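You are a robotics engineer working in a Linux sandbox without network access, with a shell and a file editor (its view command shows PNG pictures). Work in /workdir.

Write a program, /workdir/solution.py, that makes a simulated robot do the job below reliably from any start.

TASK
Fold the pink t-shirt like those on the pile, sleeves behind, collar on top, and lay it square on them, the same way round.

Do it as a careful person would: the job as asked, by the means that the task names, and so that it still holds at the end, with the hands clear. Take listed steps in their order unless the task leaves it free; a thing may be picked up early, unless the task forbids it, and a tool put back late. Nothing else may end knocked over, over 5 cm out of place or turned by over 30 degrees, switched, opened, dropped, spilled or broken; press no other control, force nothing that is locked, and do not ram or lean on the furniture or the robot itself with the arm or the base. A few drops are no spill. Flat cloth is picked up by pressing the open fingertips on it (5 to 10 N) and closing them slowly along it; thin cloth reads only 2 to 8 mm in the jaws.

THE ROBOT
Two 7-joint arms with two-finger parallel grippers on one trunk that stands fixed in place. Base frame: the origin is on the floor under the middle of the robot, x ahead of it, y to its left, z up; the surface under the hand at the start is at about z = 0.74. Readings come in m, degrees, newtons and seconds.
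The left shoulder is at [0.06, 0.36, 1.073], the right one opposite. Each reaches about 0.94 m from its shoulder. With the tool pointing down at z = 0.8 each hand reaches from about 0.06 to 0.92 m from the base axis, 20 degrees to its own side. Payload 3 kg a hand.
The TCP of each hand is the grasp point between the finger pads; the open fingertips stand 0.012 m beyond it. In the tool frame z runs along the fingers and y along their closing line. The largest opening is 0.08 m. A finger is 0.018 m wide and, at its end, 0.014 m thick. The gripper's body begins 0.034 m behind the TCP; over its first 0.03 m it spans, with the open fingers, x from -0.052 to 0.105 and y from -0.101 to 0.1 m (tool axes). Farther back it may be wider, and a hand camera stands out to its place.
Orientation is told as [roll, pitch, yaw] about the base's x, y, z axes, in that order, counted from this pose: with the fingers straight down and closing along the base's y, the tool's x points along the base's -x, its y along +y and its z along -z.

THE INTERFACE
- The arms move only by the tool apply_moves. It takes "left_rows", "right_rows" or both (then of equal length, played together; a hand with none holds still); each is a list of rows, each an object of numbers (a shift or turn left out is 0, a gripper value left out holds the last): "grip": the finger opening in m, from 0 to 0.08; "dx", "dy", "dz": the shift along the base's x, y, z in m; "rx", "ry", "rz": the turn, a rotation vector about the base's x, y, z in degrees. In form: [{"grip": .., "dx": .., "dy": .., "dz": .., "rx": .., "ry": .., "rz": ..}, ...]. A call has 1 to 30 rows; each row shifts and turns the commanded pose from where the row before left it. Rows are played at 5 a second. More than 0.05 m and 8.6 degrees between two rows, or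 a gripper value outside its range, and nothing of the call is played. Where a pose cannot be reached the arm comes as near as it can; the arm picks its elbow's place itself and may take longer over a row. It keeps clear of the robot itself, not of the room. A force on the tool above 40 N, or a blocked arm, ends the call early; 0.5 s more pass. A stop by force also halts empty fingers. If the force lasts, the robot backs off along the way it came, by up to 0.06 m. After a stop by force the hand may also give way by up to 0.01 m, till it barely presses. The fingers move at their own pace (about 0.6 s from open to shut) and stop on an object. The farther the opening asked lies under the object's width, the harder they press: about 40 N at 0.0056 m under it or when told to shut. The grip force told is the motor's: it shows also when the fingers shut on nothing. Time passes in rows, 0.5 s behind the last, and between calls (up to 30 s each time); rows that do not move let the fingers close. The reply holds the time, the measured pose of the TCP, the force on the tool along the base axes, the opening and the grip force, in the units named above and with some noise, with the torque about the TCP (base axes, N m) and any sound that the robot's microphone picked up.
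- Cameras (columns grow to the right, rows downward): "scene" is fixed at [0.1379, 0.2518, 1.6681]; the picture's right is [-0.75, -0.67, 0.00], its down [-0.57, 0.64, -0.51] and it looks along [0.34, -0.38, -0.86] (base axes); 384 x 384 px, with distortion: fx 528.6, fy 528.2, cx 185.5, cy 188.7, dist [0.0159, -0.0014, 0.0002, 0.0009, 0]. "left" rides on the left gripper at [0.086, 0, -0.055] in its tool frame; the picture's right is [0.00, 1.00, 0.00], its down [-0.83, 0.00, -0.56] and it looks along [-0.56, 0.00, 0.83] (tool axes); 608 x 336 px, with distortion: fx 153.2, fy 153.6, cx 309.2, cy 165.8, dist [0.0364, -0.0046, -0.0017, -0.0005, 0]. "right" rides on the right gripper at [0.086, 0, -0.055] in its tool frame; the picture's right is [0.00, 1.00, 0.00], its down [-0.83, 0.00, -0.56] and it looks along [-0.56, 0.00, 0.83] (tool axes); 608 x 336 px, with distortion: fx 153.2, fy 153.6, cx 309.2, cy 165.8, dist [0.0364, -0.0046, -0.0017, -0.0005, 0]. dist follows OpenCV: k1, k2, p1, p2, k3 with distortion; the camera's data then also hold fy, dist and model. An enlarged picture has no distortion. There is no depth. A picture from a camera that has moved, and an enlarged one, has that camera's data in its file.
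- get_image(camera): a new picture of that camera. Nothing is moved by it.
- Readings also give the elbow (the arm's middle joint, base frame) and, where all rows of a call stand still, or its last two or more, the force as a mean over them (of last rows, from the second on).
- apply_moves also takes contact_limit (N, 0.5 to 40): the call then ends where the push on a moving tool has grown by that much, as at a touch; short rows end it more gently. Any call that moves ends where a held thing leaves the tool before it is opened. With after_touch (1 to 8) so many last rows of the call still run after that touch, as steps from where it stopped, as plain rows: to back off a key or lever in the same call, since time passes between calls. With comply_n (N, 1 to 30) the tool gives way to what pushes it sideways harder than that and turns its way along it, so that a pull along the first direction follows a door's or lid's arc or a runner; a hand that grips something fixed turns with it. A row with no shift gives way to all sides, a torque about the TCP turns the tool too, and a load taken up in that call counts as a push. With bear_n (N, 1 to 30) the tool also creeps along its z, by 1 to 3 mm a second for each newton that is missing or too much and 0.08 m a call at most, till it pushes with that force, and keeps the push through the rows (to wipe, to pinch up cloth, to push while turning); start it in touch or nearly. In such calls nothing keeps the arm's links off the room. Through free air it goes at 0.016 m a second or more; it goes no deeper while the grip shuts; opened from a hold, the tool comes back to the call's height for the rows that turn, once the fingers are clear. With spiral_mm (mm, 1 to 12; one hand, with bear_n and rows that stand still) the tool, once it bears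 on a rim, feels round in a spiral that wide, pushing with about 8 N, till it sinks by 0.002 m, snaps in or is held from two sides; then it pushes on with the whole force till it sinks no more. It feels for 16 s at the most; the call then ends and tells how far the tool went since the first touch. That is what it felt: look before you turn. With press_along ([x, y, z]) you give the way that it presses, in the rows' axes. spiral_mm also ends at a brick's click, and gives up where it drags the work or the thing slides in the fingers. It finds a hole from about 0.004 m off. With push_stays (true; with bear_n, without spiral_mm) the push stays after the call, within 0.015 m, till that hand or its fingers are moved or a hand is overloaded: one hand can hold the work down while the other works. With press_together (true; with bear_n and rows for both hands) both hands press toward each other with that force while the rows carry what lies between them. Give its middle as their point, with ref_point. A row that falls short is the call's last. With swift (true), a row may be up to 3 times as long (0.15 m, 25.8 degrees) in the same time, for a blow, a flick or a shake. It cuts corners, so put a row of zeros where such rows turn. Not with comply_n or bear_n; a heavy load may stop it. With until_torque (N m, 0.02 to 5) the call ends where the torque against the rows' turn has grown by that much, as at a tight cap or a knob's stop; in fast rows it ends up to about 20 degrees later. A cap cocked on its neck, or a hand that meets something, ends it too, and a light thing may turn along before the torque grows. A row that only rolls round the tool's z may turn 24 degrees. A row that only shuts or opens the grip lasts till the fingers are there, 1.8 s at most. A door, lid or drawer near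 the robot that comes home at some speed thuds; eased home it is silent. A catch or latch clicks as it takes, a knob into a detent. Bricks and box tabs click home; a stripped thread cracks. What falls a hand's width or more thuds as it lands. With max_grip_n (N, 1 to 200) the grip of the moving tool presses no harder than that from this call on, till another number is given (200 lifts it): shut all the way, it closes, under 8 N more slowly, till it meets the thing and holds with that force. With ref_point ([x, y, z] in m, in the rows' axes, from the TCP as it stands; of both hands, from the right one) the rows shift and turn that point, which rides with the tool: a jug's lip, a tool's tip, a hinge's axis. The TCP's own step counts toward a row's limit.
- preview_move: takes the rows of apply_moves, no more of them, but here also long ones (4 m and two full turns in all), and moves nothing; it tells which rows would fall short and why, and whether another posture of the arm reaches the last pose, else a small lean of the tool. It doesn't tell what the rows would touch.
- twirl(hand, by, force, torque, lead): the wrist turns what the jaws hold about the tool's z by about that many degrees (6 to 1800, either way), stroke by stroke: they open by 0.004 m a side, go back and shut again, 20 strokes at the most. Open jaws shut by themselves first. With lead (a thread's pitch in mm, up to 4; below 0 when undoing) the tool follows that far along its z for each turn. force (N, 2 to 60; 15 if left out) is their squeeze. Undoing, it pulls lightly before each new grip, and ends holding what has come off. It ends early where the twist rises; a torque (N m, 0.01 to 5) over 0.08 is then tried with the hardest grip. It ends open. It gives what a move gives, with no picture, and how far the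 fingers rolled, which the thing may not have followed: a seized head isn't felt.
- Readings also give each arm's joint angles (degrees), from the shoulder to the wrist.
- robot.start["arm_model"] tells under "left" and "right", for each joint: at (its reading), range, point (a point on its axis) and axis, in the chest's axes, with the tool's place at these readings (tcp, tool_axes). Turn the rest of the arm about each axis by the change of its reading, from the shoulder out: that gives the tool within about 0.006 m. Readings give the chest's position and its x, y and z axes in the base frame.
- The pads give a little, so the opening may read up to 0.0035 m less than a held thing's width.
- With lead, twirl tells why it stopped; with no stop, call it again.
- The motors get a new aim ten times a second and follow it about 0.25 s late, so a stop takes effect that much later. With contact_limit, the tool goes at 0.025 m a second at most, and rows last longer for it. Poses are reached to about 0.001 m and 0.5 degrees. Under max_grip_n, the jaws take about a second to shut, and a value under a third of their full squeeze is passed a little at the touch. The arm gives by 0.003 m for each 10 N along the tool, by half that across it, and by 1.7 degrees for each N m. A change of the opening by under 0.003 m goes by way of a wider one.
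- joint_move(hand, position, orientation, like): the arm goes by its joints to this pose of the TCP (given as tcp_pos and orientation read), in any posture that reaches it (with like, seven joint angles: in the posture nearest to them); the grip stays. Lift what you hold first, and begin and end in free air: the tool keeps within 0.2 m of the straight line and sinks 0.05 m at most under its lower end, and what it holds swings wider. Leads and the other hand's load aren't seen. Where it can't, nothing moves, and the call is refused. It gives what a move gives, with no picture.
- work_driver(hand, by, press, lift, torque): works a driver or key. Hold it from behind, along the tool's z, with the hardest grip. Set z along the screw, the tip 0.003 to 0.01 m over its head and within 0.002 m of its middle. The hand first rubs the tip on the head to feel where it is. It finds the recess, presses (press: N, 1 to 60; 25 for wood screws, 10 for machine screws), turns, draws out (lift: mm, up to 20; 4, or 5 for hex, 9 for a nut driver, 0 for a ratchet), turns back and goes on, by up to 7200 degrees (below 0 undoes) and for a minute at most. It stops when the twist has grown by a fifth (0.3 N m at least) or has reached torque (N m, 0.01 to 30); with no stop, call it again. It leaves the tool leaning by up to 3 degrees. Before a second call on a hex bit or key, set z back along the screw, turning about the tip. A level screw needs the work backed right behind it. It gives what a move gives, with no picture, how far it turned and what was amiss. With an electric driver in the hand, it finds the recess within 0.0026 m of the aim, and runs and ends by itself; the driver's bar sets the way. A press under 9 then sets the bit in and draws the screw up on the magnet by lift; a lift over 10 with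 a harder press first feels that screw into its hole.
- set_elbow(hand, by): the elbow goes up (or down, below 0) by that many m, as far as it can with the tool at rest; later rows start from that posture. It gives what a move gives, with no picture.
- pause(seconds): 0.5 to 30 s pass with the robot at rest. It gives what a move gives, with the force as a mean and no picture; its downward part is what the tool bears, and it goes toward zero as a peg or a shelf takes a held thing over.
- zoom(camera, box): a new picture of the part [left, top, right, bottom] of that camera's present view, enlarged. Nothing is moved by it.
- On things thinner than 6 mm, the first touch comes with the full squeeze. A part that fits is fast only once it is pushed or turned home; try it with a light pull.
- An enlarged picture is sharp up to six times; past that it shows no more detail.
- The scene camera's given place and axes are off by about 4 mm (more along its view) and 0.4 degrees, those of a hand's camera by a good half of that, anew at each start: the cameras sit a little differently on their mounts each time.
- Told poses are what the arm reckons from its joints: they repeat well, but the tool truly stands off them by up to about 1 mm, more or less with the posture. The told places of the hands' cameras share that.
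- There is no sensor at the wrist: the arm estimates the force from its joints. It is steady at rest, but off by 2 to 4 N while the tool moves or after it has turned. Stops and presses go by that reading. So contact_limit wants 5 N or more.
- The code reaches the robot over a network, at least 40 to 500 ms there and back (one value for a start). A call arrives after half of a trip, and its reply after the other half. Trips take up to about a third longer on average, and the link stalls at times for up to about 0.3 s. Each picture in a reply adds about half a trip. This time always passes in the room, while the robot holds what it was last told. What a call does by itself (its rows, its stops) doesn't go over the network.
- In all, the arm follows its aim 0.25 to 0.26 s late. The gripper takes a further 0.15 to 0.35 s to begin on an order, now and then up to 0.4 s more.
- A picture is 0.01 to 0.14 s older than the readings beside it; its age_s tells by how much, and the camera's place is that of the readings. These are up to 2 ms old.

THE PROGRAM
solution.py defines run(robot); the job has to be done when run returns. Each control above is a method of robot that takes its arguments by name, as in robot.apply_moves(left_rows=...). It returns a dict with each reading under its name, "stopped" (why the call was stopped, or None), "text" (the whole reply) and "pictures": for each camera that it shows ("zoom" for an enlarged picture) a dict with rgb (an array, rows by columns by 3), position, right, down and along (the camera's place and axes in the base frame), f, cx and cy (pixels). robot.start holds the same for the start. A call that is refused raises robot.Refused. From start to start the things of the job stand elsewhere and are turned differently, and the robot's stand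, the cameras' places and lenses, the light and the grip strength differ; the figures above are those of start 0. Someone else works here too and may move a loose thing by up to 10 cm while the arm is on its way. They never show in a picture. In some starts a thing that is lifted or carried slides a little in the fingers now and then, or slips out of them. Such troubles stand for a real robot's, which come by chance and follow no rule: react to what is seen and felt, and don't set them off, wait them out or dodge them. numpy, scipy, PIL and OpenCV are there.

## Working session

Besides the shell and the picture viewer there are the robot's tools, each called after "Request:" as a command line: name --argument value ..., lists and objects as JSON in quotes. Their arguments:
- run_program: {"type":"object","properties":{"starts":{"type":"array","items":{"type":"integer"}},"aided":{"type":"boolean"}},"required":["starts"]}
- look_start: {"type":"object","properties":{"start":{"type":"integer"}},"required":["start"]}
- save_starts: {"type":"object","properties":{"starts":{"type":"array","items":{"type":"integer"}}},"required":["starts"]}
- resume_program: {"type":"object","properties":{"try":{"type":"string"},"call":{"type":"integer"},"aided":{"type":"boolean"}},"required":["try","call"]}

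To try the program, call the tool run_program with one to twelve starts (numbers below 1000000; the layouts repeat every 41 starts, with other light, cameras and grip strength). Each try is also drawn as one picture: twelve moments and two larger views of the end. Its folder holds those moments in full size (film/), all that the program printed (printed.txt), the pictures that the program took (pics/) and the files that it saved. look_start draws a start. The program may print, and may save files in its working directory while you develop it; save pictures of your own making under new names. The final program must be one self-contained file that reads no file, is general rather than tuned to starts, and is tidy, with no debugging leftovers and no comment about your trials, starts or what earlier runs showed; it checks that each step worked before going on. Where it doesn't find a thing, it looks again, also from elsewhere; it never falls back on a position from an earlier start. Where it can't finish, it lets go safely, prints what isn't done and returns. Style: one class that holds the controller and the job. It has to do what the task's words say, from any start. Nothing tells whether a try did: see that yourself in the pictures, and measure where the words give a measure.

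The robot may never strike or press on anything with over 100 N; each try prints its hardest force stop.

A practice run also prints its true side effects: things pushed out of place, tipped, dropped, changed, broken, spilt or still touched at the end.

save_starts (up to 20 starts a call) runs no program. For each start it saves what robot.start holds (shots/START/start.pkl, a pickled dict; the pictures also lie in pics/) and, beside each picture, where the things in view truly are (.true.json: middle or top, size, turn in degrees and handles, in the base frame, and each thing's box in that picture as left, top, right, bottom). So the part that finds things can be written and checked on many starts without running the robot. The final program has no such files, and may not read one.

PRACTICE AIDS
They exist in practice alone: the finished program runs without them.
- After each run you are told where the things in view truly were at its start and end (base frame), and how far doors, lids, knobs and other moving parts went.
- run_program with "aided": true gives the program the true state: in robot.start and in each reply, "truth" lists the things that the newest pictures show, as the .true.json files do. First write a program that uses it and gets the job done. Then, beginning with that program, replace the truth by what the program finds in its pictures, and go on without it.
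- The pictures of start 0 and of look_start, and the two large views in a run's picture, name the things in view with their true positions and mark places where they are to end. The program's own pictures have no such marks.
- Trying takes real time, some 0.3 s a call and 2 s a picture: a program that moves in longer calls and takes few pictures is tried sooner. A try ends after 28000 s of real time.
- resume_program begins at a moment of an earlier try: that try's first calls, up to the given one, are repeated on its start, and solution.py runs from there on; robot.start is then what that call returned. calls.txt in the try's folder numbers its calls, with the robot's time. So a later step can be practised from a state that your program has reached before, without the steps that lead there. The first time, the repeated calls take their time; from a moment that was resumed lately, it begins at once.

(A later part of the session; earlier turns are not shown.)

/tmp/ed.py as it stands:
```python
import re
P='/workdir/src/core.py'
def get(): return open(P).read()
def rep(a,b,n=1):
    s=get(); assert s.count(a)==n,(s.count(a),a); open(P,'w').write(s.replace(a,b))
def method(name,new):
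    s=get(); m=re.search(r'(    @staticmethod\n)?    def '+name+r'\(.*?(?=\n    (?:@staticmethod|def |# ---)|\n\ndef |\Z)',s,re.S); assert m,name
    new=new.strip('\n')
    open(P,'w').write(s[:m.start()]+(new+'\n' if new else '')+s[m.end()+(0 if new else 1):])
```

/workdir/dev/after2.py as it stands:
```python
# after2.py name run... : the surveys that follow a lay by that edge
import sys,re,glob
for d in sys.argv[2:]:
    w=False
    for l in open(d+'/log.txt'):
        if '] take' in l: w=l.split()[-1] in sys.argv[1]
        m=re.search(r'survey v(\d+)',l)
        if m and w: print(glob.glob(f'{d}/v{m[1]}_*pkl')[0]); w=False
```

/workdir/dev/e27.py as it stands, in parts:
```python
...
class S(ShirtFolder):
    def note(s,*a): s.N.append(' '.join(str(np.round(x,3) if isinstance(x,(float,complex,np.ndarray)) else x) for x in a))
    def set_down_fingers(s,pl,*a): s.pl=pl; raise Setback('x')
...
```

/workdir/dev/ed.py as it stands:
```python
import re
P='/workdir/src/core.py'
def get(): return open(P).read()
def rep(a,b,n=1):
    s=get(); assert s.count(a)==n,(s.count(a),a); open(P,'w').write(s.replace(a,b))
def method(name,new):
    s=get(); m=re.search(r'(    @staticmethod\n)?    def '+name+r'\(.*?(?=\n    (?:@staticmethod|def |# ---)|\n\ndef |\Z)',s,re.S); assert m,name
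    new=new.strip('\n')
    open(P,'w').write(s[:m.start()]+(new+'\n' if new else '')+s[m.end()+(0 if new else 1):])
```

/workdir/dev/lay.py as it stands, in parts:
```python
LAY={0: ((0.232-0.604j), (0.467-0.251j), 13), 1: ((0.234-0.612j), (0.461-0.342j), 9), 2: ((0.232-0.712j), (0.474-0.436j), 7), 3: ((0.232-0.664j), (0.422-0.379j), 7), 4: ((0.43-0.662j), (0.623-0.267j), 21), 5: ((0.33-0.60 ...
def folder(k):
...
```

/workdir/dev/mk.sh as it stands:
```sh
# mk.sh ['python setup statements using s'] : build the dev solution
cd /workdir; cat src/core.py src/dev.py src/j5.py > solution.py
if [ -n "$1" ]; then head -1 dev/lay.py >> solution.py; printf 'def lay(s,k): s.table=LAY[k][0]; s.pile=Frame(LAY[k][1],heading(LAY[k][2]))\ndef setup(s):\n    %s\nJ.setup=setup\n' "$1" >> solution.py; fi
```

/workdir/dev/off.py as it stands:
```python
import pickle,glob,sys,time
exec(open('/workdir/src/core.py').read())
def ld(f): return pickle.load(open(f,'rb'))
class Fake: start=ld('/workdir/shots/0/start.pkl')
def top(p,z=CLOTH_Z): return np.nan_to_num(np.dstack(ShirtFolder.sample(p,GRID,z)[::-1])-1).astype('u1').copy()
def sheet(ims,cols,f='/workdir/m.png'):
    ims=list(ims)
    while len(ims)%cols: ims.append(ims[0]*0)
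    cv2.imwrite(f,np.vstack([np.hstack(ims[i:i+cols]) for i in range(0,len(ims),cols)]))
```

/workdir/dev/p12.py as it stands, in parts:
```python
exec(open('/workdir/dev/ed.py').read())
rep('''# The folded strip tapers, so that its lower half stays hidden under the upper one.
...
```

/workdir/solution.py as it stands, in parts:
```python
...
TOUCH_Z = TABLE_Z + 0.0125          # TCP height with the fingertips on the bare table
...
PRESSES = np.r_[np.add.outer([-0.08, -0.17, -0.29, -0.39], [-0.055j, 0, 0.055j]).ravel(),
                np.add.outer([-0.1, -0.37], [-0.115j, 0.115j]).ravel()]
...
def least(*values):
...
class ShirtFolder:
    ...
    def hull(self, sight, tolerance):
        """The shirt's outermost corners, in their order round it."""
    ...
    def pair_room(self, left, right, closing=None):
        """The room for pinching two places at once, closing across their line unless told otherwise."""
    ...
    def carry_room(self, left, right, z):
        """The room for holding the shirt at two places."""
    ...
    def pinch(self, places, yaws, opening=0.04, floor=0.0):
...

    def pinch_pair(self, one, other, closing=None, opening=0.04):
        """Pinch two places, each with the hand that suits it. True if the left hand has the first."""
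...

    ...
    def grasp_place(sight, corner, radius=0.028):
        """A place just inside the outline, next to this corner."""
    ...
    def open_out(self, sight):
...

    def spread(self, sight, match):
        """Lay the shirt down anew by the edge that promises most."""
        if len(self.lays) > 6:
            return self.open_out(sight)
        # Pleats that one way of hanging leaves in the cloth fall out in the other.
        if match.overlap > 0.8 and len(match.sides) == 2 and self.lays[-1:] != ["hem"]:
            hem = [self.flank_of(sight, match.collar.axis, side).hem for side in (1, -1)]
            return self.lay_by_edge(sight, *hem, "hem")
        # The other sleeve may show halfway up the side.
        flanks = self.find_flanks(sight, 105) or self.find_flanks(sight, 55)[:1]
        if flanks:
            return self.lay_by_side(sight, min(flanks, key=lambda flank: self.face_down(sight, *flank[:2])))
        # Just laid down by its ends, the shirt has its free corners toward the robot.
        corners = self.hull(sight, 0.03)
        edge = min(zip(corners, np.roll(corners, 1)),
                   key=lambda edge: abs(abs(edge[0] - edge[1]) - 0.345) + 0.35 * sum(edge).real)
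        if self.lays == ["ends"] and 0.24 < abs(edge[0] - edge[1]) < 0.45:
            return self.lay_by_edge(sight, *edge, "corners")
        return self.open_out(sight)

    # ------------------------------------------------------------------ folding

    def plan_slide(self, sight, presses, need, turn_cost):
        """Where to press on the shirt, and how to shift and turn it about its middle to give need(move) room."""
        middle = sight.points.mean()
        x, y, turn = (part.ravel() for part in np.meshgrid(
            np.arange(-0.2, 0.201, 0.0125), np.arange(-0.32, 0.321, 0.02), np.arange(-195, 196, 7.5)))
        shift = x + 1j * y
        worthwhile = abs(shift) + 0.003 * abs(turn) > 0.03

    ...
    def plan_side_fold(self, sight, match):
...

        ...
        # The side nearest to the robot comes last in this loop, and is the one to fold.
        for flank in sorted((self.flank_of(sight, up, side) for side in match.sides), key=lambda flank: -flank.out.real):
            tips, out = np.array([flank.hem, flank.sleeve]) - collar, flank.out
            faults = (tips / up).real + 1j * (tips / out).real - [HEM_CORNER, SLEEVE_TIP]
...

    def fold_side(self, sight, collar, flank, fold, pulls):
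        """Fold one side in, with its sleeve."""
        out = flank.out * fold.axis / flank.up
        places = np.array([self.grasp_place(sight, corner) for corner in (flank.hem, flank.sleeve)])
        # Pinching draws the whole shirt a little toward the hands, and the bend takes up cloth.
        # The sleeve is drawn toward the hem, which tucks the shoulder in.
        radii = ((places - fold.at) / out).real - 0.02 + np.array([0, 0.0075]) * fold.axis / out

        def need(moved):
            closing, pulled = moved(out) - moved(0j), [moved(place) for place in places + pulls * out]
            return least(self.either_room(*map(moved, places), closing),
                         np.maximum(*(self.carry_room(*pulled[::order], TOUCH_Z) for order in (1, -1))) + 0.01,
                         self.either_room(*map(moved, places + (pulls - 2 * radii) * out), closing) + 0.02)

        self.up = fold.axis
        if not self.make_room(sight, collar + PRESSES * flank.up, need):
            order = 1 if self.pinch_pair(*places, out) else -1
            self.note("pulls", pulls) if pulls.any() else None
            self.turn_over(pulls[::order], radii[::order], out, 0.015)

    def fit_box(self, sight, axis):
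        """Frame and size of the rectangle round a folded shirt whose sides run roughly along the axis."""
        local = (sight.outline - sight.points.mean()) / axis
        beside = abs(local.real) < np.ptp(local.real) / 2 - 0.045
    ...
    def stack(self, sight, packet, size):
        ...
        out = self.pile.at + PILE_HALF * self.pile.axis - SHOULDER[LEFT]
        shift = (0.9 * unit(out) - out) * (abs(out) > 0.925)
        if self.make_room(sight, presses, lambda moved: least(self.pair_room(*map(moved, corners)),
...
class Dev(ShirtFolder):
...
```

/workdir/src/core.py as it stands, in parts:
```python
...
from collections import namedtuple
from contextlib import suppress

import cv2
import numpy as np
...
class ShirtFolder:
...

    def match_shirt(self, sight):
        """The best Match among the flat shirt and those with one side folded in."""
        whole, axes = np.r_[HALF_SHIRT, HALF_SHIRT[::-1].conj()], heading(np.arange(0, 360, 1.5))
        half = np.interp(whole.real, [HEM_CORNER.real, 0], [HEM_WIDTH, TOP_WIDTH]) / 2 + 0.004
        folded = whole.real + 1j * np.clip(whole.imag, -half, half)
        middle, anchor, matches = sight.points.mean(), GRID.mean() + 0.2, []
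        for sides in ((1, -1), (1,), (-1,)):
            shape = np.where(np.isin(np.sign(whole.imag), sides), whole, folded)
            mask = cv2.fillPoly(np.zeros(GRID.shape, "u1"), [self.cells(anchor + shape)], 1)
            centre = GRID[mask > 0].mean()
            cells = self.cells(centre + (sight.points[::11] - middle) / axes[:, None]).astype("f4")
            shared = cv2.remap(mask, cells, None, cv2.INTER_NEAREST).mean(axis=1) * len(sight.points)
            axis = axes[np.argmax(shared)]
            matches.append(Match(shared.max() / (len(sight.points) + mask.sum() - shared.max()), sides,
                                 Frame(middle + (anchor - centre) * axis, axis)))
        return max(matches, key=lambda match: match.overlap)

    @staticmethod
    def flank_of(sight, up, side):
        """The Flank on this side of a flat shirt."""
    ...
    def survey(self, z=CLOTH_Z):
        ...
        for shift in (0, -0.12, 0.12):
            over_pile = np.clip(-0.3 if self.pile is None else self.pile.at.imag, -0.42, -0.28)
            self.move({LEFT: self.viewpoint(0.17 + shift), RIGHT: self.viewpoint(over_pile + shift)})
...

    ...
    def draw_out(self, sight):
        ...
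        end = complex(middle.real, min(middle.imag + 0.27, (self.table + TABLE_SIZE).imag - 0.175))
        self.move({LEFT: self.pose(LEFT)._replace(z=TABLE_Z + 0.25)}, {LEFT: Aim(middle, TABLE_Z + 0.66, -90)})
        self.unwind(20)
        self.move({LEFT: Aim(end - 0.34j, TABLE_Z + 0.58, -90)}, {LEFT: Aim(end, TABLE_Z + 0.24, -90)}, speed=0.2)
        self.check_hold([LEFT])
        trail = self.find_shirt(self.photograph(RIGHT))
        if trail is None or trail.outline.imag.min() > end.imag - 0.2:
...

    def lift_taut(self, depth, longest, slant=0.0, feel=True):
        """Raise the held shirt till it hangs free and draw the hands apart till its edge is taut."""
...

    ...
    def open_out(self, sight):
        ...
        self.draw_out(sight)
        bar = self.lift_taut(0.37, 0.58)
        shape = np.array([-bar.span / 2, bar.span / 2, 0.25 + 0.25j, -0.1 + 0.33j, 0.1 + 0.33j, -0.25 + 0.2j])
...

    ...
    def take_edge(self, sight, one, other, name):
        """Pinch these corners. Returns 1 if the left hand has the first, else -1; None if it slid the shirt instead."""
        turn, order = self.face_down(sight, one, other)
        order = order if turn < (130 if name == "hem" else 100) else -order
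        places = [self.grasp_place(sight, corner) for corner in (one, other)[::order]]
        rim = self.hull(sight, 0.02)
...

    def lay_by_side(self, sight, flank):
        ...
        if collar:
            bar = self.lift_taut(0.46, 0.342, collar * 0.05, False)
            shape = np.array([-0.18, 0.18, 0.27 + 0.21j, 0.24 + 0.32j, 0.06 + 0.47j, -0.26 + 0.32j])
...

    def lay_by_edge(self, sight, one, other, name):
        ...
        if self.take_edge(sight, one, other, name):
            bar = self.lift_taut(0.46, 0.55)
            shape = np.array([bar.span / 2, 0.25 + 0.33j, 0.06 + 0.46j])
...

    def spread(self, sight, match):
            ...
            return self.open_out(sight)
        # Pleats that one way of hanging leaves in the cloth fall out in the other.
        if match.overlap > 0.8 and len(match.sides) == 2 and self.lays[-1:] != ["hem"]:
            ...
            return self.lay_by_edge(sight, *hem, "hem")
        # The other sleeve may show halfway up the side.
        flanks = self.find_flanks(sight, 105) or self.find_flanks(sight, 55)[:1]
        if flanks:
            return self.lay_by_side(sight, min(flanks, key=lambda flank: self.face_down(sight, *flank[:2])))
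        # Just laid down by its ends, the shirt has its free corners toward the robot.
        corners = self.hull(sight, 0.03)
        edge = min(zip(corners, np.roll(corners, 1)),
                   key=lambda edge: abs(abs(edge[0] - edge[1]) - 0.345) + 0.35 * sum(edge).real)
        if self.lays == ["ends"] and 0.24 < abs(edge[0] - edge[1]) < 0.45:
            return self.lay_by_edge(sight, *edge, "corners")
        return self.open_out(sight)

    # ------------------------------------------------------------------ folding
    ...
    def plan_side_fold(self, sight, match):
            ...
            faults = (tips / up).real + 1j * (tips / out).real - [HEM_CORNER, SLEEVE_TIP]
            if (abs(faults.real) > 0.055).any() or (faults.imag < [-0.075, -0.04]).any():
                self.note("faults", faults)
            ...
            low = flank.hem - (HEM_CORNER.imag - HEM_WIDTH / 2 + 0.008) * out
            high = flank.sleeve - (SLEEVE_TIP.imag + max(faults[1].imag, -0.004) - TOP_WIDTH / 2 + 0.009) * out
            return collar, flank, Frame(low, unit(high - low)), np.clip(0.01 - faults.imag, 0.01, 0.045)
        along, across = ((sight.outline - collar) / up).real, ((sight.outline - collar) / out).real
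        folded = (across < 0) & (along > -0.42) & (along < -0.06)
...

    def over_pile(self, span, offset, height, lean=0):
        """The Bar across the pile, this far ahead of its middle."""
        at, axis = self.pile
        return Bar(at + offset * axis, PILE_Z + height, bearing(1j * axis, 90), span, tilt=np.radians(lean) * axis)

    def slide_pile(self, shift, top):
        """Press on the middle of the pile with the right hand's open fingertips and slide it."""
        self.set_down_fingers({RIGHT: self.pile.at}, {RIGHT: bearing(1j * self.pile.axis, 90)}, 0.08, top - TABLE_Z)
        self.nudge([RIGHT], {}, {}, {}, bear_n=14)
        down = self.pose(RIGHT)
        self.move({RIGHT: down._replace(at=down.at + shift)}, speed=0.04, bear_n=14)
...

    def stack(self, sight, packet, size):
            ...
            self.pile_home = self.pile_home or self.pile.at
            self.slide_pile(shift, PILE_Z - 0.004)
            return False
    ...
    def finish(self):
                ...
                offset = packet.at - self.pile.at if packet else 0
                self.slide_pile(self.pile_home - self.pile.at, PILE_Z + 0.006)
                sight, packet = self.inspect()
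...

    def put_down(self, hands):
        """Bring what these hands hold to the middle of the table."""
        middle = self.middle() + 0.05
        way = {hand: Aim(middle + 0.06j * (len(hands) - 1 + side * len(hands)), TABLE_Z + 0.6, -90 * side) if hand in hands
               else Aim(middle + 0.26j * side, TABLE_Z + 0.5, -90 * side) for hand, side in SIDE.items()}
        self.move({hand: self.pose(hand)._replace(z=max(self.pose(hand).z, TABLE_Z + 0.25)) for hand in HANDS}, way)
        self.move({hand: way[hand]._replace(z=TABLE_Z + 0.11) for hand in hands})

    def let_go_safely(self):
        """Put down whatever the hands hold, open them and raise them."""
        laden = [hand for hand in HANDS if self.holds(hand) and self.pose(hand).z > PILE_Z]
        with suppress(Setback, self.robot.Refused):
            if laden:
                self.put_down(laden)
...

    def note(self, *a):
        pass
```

View /workdir/runs/037_start61/film.png

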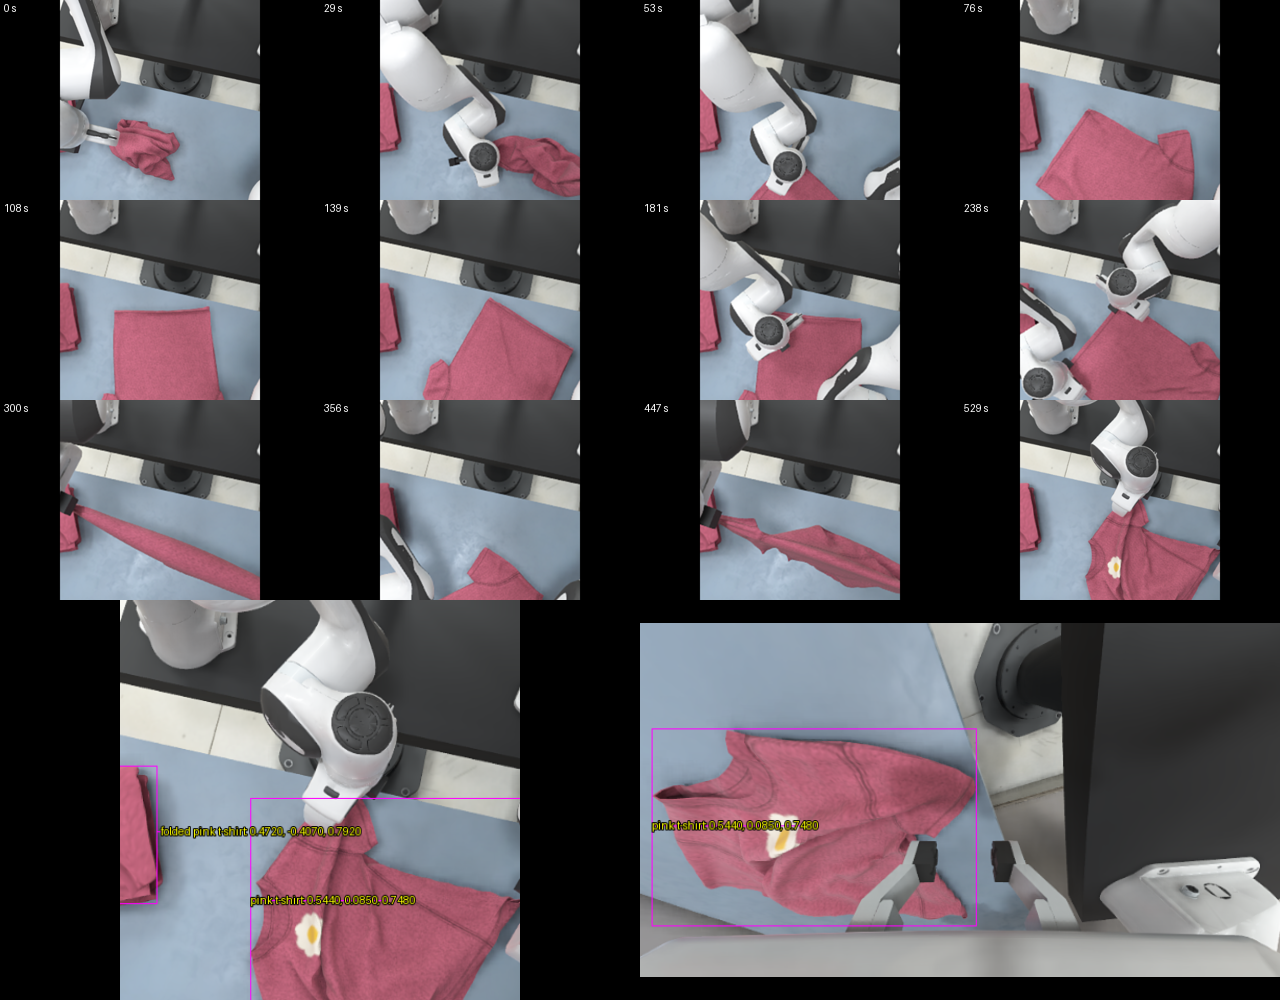

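```bash
cd /workdir && cat > /tmp/ed7.py <<'E'
exec(open('/workdir/dev/ed.py').read())
method('over_pile','''
    def over_pile(self, span, offset, height, lean=0):
        """The Bar across the pile, this far ahead of its middle, or as near to that as the left hand reaches."""
        axis = self.pile.axis
        middles = self.pile.at + offset * axis + np.arange(0, 0.25, 0.002) * unit(SHOULDER[LEFT] - self.pile.at)
        lefts = middles + 0.5j * span * axis
        reached = self.spare_reach(LEFT, lefts, PILE_Z + height, unit(lefts - SHOULDER[LEFT])) > -0.007
        return Bar(middles[np.argmax(reached)], PILE_Z + height, bearing(1j * axis, 90), span,
                   tilt=np.radians(lean) * axis)
''')
method('slide_pile','''
    def slide_pile(self, shift, top, force):
        """Press on the middle of the pile with the right hand's open fingertips and slide it."""
        self.set_down_fingers({RIGHT: self.pile.at}, {RIGHT: bearing(1j * self.pile.axis, 90)}, 0.08, top - TABLE_Z)
        self.nudge([RIGHT], {}, {}, {}, bear_n=6)
        self.st("bear")
        self.nudge([RIGHT], {}, {}, {}, {}, bear_n=force)
        self.st("bear")
        down = self.pose(RIGHT)
        with suppress(Setback):
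            self.move({RIGHT: down._replace(at=down.at + shift)}, speed=0.04, bear_n=force)
        self.st("moved")
        self.pile = self.pile._replace(at=self.pile.at + self.pose(RIGHT).at - down.at)
        self.nudge([RIGHT], {"dz": 0.03}, {"dz": 0.045})
        self.note("pile slid", shift)
''')
rep("self.slide_pile(shift, PILE_Z - 0.004)","self.slide_pile(shift, PILE_Z, 10)")
rep("self.slide_pile(self.pile_home - self.pile.at, PILE_Z + 0.006)","self.slide_pile(self.pile_home - self.pile.at, PILE_Z + 0.006, 14)")
rep('''{LEFT: Aim(middle, TABLE_Z + 0.66, -90)})
        self.unwind(20)
''','''{LEFT: Aim(middle, TABLE_Z + 0.66, -90)})
''')
rep('''        self.check_hold([LEFT])
''','''        self.unwind(15)
        self.check_hold([LEFT])
''')
method('lift_taut','''
    def lift_taut(self, depth, longest, slant=0.0, pull=None):
        """Raise the held shirt till it hangs free and draw the hands apart, at most till they feel this pull."""
        start, at = self.bar(), complex(0.58, self.middle().imag)
        span = np.sqrt(start.span ** 2 + start.slant ** 2 - slant ** 2) - 0.005
        at += 1j * min(self.off_walls(at + 0.5j * longest) - 0.175, 0)
        bar = Bar(at, TABLE_Z + depth + 0.08, np.clip(start.angle, 50, 110), span, slant)
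        self.nudge(HANDS, {"dz": 0.03}, {"dz": 0.045})
        if pull:
            self.carry(bar)
            self.check_hold()
            self.carry(bar._replace(span=max(longest, span + 0.01)), contact_limit=pull)
            self.note("taut", span, self.bar().span)
            longest = self.bar().span - 0.02 - 0.002 * pull
        bar = bar._replace(span=longest)
        self.carry(bar)
        self.check_hold()
        return bar
''')
rep("self.lift_taut(0.37, 0.58)","self.lift_taut(0.37, 0.58, pull=5)")
rep("self.lift_taut(0.46, 0.342, collar * 0.05, False)","self.lift_taut(0.46, 0.342, collar * 0.05)")
rep("self.lift_taut(0.46, 0.55)","self.lift_taut(0.46, 0.55, pull=7)")
rep('''        turn, order = self.face_down(sight, one, other)
        order = order if turn < (130 if name == "hem" else 100) else -order
''','''        turn, order = self.face_down(sight, one, other)
        order = order if turn < (115 if sight.flower is None else 105 if name == "side" else 60) else -order
''')
s=get(); a=s.index('        # Pleats that one way'); b=s.index('        # Just laid down by its ends')
rep(s[a:b],'''        # The other sleeve may show halfway up the side.
        flanks = self.find_flanks(sight, 105) or self.find_flanks(sight, 55)[:1]
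        flank = min(flanks, key=lambda flank: self.face_down(sight, *flank[:2]), default=None)
        if flank and sight.flower is not None and self.face_down(sight, *flank[:2])[0] < 105:
            return self.lay_by_side(sight, flank)
        # Pleats that one way of hanging leaves in the cloth fall out in the other.
        hem = [self.flank_of(sight, match.collar.axis, side).hem for side in (1, -1)]
        if match.overlap > 0.82 and len(match.sides) == 2 and abs(hem[0] - hem[1]) > 0.26 and "hem" not in self.lays[-1:]:
            return self.lay_by_edge(sight, *hem, "hem")
        if flank:
            return self.lay_by_side(sight, flank)
''')
method('match_shirt','''
    def match_shirt(self, sight):
        """The best Match among the flat shirt and those with one side folded in."""
        whole, axes = np.r_[HALF_SHIRT, HALF_SHIRT[::-1].conj()], heading(np.arange(0, 360, 1.5))
        half = np.interp(whole.real, [HEM_CORNER.real, 0], [HEM_WIDTH, TOP_WIDTH]) / 2 + 0.004
        middle, anchor, matches = sight.points.mean(), GRID.mean() + 0.2, []
        # A shirt that hung by its hem lies longer, and the tips of its sleeves may be tucked under.
        for sides, (stretch, widest) in product([(1, -1), (1,), (-1,)], [(1, SLEEVE_TIP.imag), (1.04, 0.205)]):
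            limit = np.where(np.isin(np.sign(whole.imag), sides), widest, half)
            shape = stretch * whole.real + 1j * np.clip(whole.imag / stretch, -limit, limit)
            mask = cv2.fillPoly(np.zeros(GRID.shape, "u1"), [self.cells(anchor + shape)], 1)
            centre = GRID[mask > 0].mean()
            cells = self.cells(centre + (sight.points[::11] - middle) / axes[:, None]).astype("f4")
            shared = cv2.remap(mask, cells, None, cv2.INTER_NEAREST).mean(axis=1) * len(sight.points)
            axis = axes[np.argmax(shared)]
            matches.append(Match(shared.max() / (len(sight.points) + mask.sum() - shared.max()), sides,
                                 Frame(middle + (anchor - centre) * axis, axis)))
        return max(matches, key=lambda match: match.overlap)
''')
rep("from contextlib import suppress\n","from contextlib import suppress\nfrom itertools import product\n")
rep("(abs(faults.real) > 0.055).any() or (faults.imag < [-0.075, -0.04]).any():","(abs(faults.real) > [0.055, 0.07]).any() or (faults.imag < [-0.075, -0.085]).any():")
rep('''            high = flank.sleeve - (SLEEVE_TIP.imag + max(faults[1].imag, -0.004) - TOP_WIDTH / 2 + 0.009) * out
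            return collar, flank, Frame(low, unit(high - low)), np.clip(0.01 - faults.imag, 0.01, 0.045)
''','''            # Corners that lie a little short have slack to be pulled out; a much shorter sleeve is tucked under.
            slack = np.maximum(-faults.imag, 0) * [1, faults[1].imag > -0.04]
            high = flank.sleeve - ((tips[1] / out).real + max(slack[1] - 0.004, 0) - TOP_WIDTH / 2 + 0.009) * out
            return collar, flank, Frame(low, unit(high - low)), np.minimum(slack + 0.01, 0.045)
''')
method('put_down','''
    def put_down(self, hands):
        """Bring what these hands hold to the middle of the table."""
        middle = self.middle() + 0.05
        self.move({hand: self.pose(hand)._replace(z=max(self.pose(hand).z, TABLE_Z + 0.25)) for hand in HANDS})
        if len(hands) == 2:
            bar = Bar(middle, TABLE_Z + 0.5, 85, min(self.bar().span, 0.3))
            self.carry(bar, bar._replace(z=TABLE_Z + 0.11))
        else:
            way = {hand: Aim(middle + (0.03j if hand in hands else 0.26j) * side, TABLE_Z + 0.56, -90 * side)
                   for hand, side in SIDE.items()}
            self.move(way, {hand: way[hand]._replace(z=TABLE_Z + 0.11) for hand in hands})
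''')
rep('''    def note(self, *a):
        pass
''','''    def note(self, *a):
        pass

    st = note
''')
E
python /tmp/ed7.py; cat > dev/e29.py <<'E'
exec(open('/workdir/dev/off.py').read()); exec(open('/workdir/dev/lay.py').read())
for k in sorted(LAY,key=lambda k:abs(LAY[k][1]+PILE_HALF*heading(LAY[k][2])-SHOULDER[LEFT]))[-15:]:
  for tgt in (2,.9,.875):
    s=folder(k); out=s.pile.at+PILE_HALF*s.pile.axis-SHOULDER[LEFT]
    if tgt<2 and abs(out)<.92: continue
    if tgt<2: s.pile=Frame(s.pile.at+tgt*unit(out)-out,s.pile.axis)
    print(k,round(min(abs(out),tgt),3),end=': ')
    for back,h,l in [(.255,.275,0),(.255,.22,0),(.215,.207,0),(.08,.08,15),(0,.03,25)]:
        b=s.over_pile(.165,.117-.215+back,h,l); a=s.apart(s.on_bar(b),.016)[LEFT]; print(round(abs((b.at-s.pile.at)/s.pile.axis-(.117-.215+back)),3),round(np.degrees(abs(a.tilt))),end=' | ')
    print()
E
python dev/e29.py; python dev/e27.py ends,hem $(python dev/after2.py hem,corners runs/037_*)
```

```text
13 0.816: 0.0 26 | 0.0 23 | 0.0 12 | 0.0 12 | 0.0 19 | 
2 0.853: 0.0 38 | 0.0 35 | 0.0 27 | 0.0 14 | 0.0 16 | 
17 0.854: 0.0 40 | 0.0 37 | 0.0 26 | 0.0 9 | 0.0 13 | 
6 0.856: 0.0 39 | 0.0 36 | 0.0 29 | 0.0 12 | 0.0 15 | 
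10 0.86: 0.0 42 | 0.0 39 | 0.0 28 | 0.0 9 | 0.0 15 | 
23 0.871: 0.0 46 | 0.0 43 | 0.0 34 | 0.0 14 | 0.0 15 | 
18 0.876: 0.0 49 | 0.0 47 | 0.0 36 | 0.0 14 | 0.0 16 | 
12 0.896: 0.006 67 | 0.006 64 | 0.0 43 | 0.0 10 | 0.0 15 | 
26 0.904: 0.012 67 | 0.01 64 | 0.0 40 | 0.0 15 | 0.0 22 | 
16 0.928: 0.038 67 | 0.038 64 | 0.01 63 | 0.0 21 | 0.0 15 | 
16 0.9: 0.01 67 | 0.01 64 | 0.0 47 | 0.0 11 | 0.0 14 | 
16 0.875: 0.0 51 | 0.0 48 | 0.0 34 | 0.0 9 | 0.0 14 | 
8 0.959: 0.066 67 | 0.064 63 | 0.048 63 | 0.02 55 | 0.014 52 | 
8 0.9: 0.006 67 | 0.004 64 | 0.0 51 | 0.0 28 | 0.0 23 | 
8 0.875: 0.0 48 | 0.0 45 | 0.0 36 | 0.0 18 | 0.0 16 | 
22 0.96: 0.072 67 | 0.07 64 | 0.044 62 | 0.0 37 | 0.0 20 | 
22 0.9: 0.01 67 | 0.01 64 | 0.0 47 | 0.0 13 | 0.0 13 | 
22 0.875: 0.0 50 | 0.0 48 | 0.0 34 | 0.0 9 | 0.0 13 | 
25 0.964: 0.076 67 | 0.074 63 | 0.046 63 | 0.0 34 | 0.0 16 | 
25 0.9: 0.012 67 | 0.01 64 | 0.0 46 | 0.0 10 | 0.0 14 | 
25 0.875: 0.0 50 | 0.0 48 | 0.0 34 | 0.0 10 | 0.0 14 | 
21 0.993: 0.104 67 | 0.104 64 | 0.066 63 | 0.0 27 | 0.0 22 | 
21 0.9: 0.01 67 | 0.01 63 | 0.0 41 | 0.0 13 | 0.0 22 | 
21 0.875: 0.0 50 | 0.0 48 | 0.0 30 | 0.0 13 | 0.0 21 | 
28 1.102: 0.214 67 | 0.214 64 | 0.176 63 | 0.068 55 | 0.008 52 | 
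28 0.9: 0.01 67 | 0.01 64 | 0.0 40 | 0.0 13 | 0.0 22 | 
28 0.875: 0.0 50 | 0.0 48 | 0.0 30 | 0.0 13 | 0.0 21 | 
```

View /workdir/m.png

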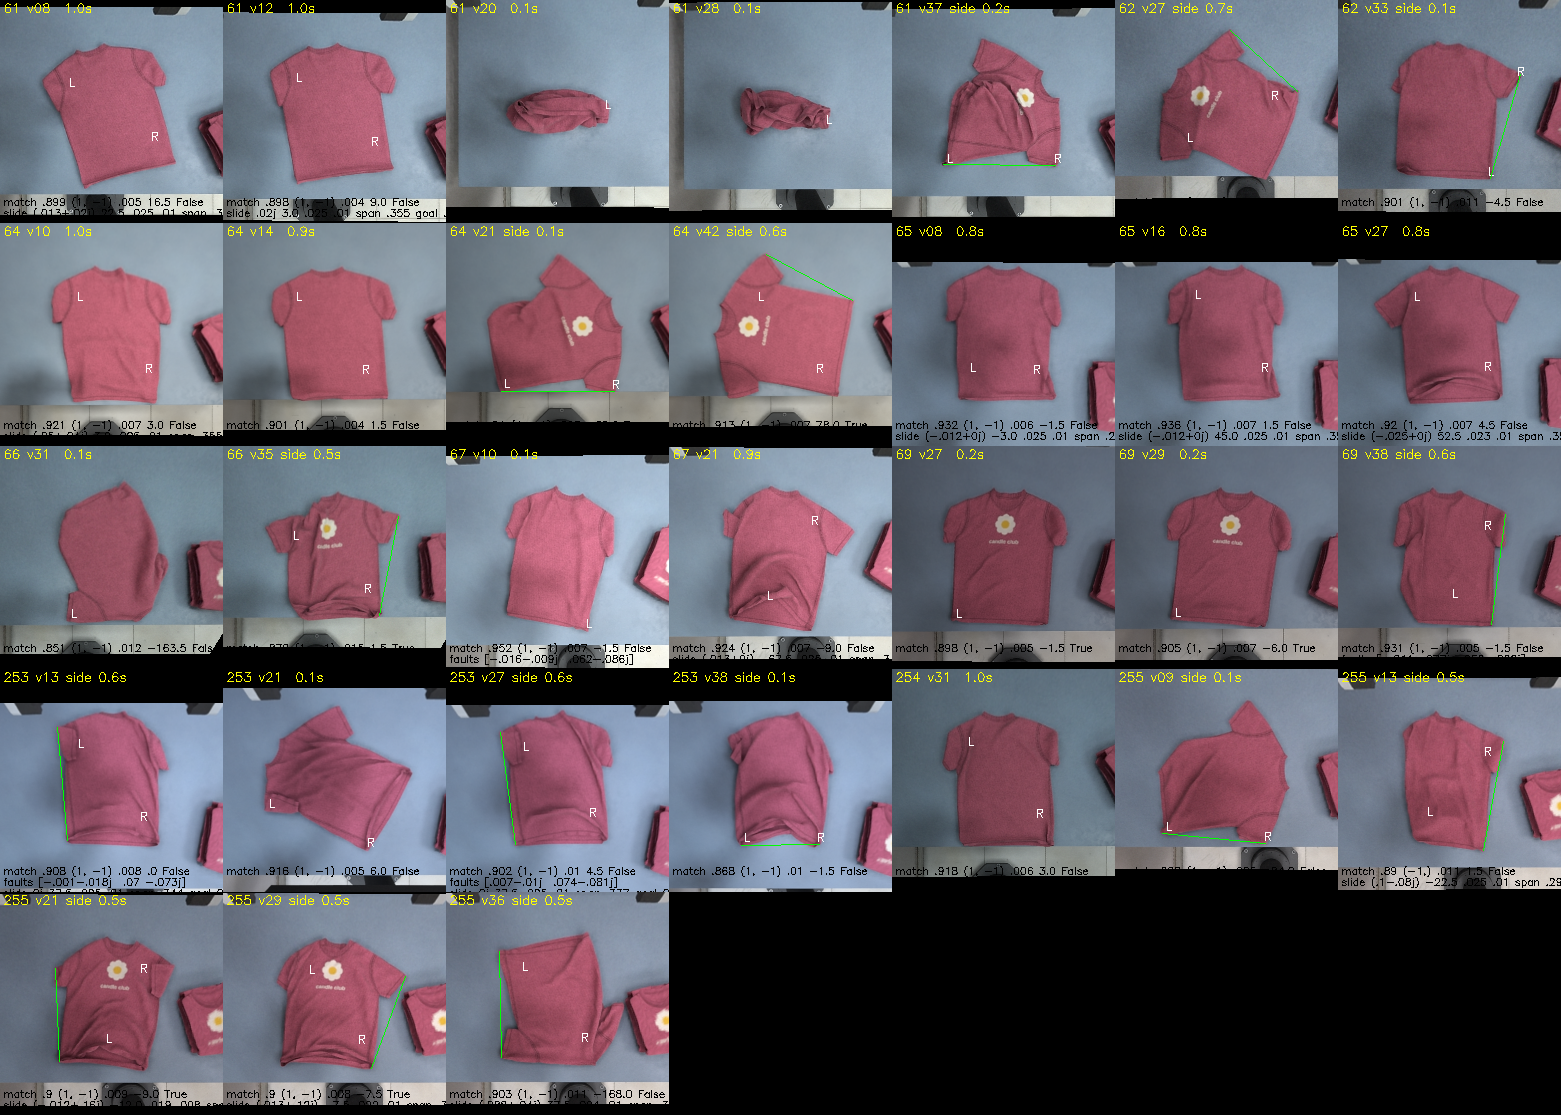

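```bash
cd /workdir && cat > /tmp/ed8.py <<'E'
exec(open('/workdir/dev/ed.py').read())
method('pinch_pair','''
    def pinch_pair(self, left, right, closing=None, opening=0.04):
        """Pinch with both hands, closing across their line unless told otherwise."""
        angle = bearing(left - right, 90)
        yaw = angle if closing is None else bearing(1j * closing, angle, 180)
        self.twist = yaw - angle
        self.pinch({LEFT: left, RIGHT: right}, {LEFT: yaw - 180, RIGHT: yaw}, opening)
''')
method('fold_side','''
    def fold_side(self, sight, collar, flank, fold, pulls):
        """Fold one side in, with its sleeve."""
        out = flank.out * fold.axis / flank.up
        places = np.array([self.grasp_place(sight, corner) for corner in (flank.hem, flank.sleeve)])
        # Pinching draws the whole shirt a little toward the hands, and the bend takes up cloth.
        # The sleeve is drawn toward the hem, which tucks the shoulder in.
        radii = ((places - fold.at) / out).real - 0.02 + np.array([0, 0.0075]) * fold.axis / out
        if (flank.up * heading(30)).imag > 0:
            places, radii, pulls = places[::-1], radii[::-1], pulls[::-1]

        def need(moved):
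            closing = moved(out) - moved(0j)
            return least(self.pair_room(*map(moved, places), closing),
                         self.carry_room(*map(moved, places + pulls * out), TOUCH_Z) + 0.01,
                         self.pair_room(*map(moved, places + (pulls - 2 * radii) * out), closing) + 0.02)

        self.up = fold.axis
        if not self.make_room(sight, collar + PRESSES * flank.up, need):
            self.pinch_pair(*places, out)
            self.note("pulls", pulls) if pulls.any() else None
            self.turn_over(pulls, radii, out, 0.015)
''')
rep('''        for flank in sorted((self.flank_of(sight, up, side) for side in match.sides), key=lambda flank: -flank.out.real):
''','''        for side in sorted(match.sides, key=lambda side: side * (up * heading(30)).imag):
            flank = self.flank_of(sight, up, side)
''')
rep("(abs(faults.real) > [0.055, 0.07]).any() or (faults.imag < [-0.075, -0.085]).any():","(abs(faults.real) > [0.055, 0.075]).any() or (faults.imag < [-0.075, -0.09]).any():")
method('spread','''
    def spread(self, sight, match):
        """Lay the shirt down anew by the edge that promises most."""
        def turn(flank):
            return self.face_down(sight, flank.hem, flank.sleeve)[0]

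        if len(self.lays) > 6:
            return self.open_out(sight)
        # The other sleeve may show halfway up the side.
        flank = min(self.find_flanks(sight, 105) or self.find_flanks(sight, 55)[:1], key=turn, default=None)
        if flank and sight.flower is not None and turn(flank) < 105:
            return self.lay_by_side(sight, flank)
        sides = [self.flank_of(sight, match.collar.axis, side) for side in match.sides]
        if match.overlap > 0.82 and abs(sides[0].hem - sides[-1].hem) > 0.26:
            if sight.flower is not None and match.overlap > 0.87:
                return self.lay_by_edge(sight, *min(sides, key=turn)[:2], "side")
            # Pleats that one way of hanging leaves in the cloth fall out in the other.
            if "hem" not in self.lays[-1:]:
                return self.lay_by_edge(sight, sides[0].hem, sides[1].hem, "hem")
        if flank:
            return self.lay_by_side(sight, flank)
        # Just laid down by its ends, the shirt has its free corners toward the robot.
        corners = self.hull(sight, 0.03)
        edge = min(zip(corners, np.roll(corners, 1)),
                   key=lambda edge: abs(abs(edge[0] - edge[1]) - 0.345) + 0.35 * sum(edge).real)
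        if self.lays == ["ends"] and 0.24 < abs(edge[0] - edge[1]) < 0.45:
            return self.lay_by_edge(sight, *edge, "corners")
        return self.open_out(sight)
''')
rep("shift = (0.9 * unit(out) - out) * (abs(out) > 0.925)","shift = (0.875 * unit(out) - out) * (abs(out) > 0.92)")
E
python /tmp/ed8.py; bash dev/mk.sh 's.limit=480; FORCE.update({26:"h",20:"h",23:"h",24:"1",7:"o",9:"o",27:"s"})'; cat src/j6.py >> solution.py; d=runs/032_start24; python dev/fake.py $d/v03*r.pkl $d/v{01,04,06,08,10,12,14,16}*l.pkl 2>&1 | cut -c1-150 | grep -v pinch| tail -3; grep -n "pile slid\|stack\|SETB" /tmp/fk/log.txt | head -5;  python dev/e27.py ends,hem $(python dev/after2.py hem,corners runs/037_*) && echo ok; python dev/big.py 3 0.36 0.001 $(for f in runs/037*/*check_stack*pkl; do echo $f@0.815; done)
```

```text
[182 t=329 w=11] survey v35 area 0.045 table (0.228-0.61j) pile (0.422-0.228j) -4.0
[182 t=329 w=11] box (0.686+0.087j) -6.645 (0.244+0.205j) 0.908 (0.011-0.002j)
[193 t=352 w=11] stack 0.009 (-0.013+0.003j) 1.689 [-0.008 -0.012 -0.009 -0.002]
108:[193 t=352 w=11] stack 0.009 (-0.013+0.003j) 1.689 [-0.008 -0.012 -0.009 -0.002]
ok
```

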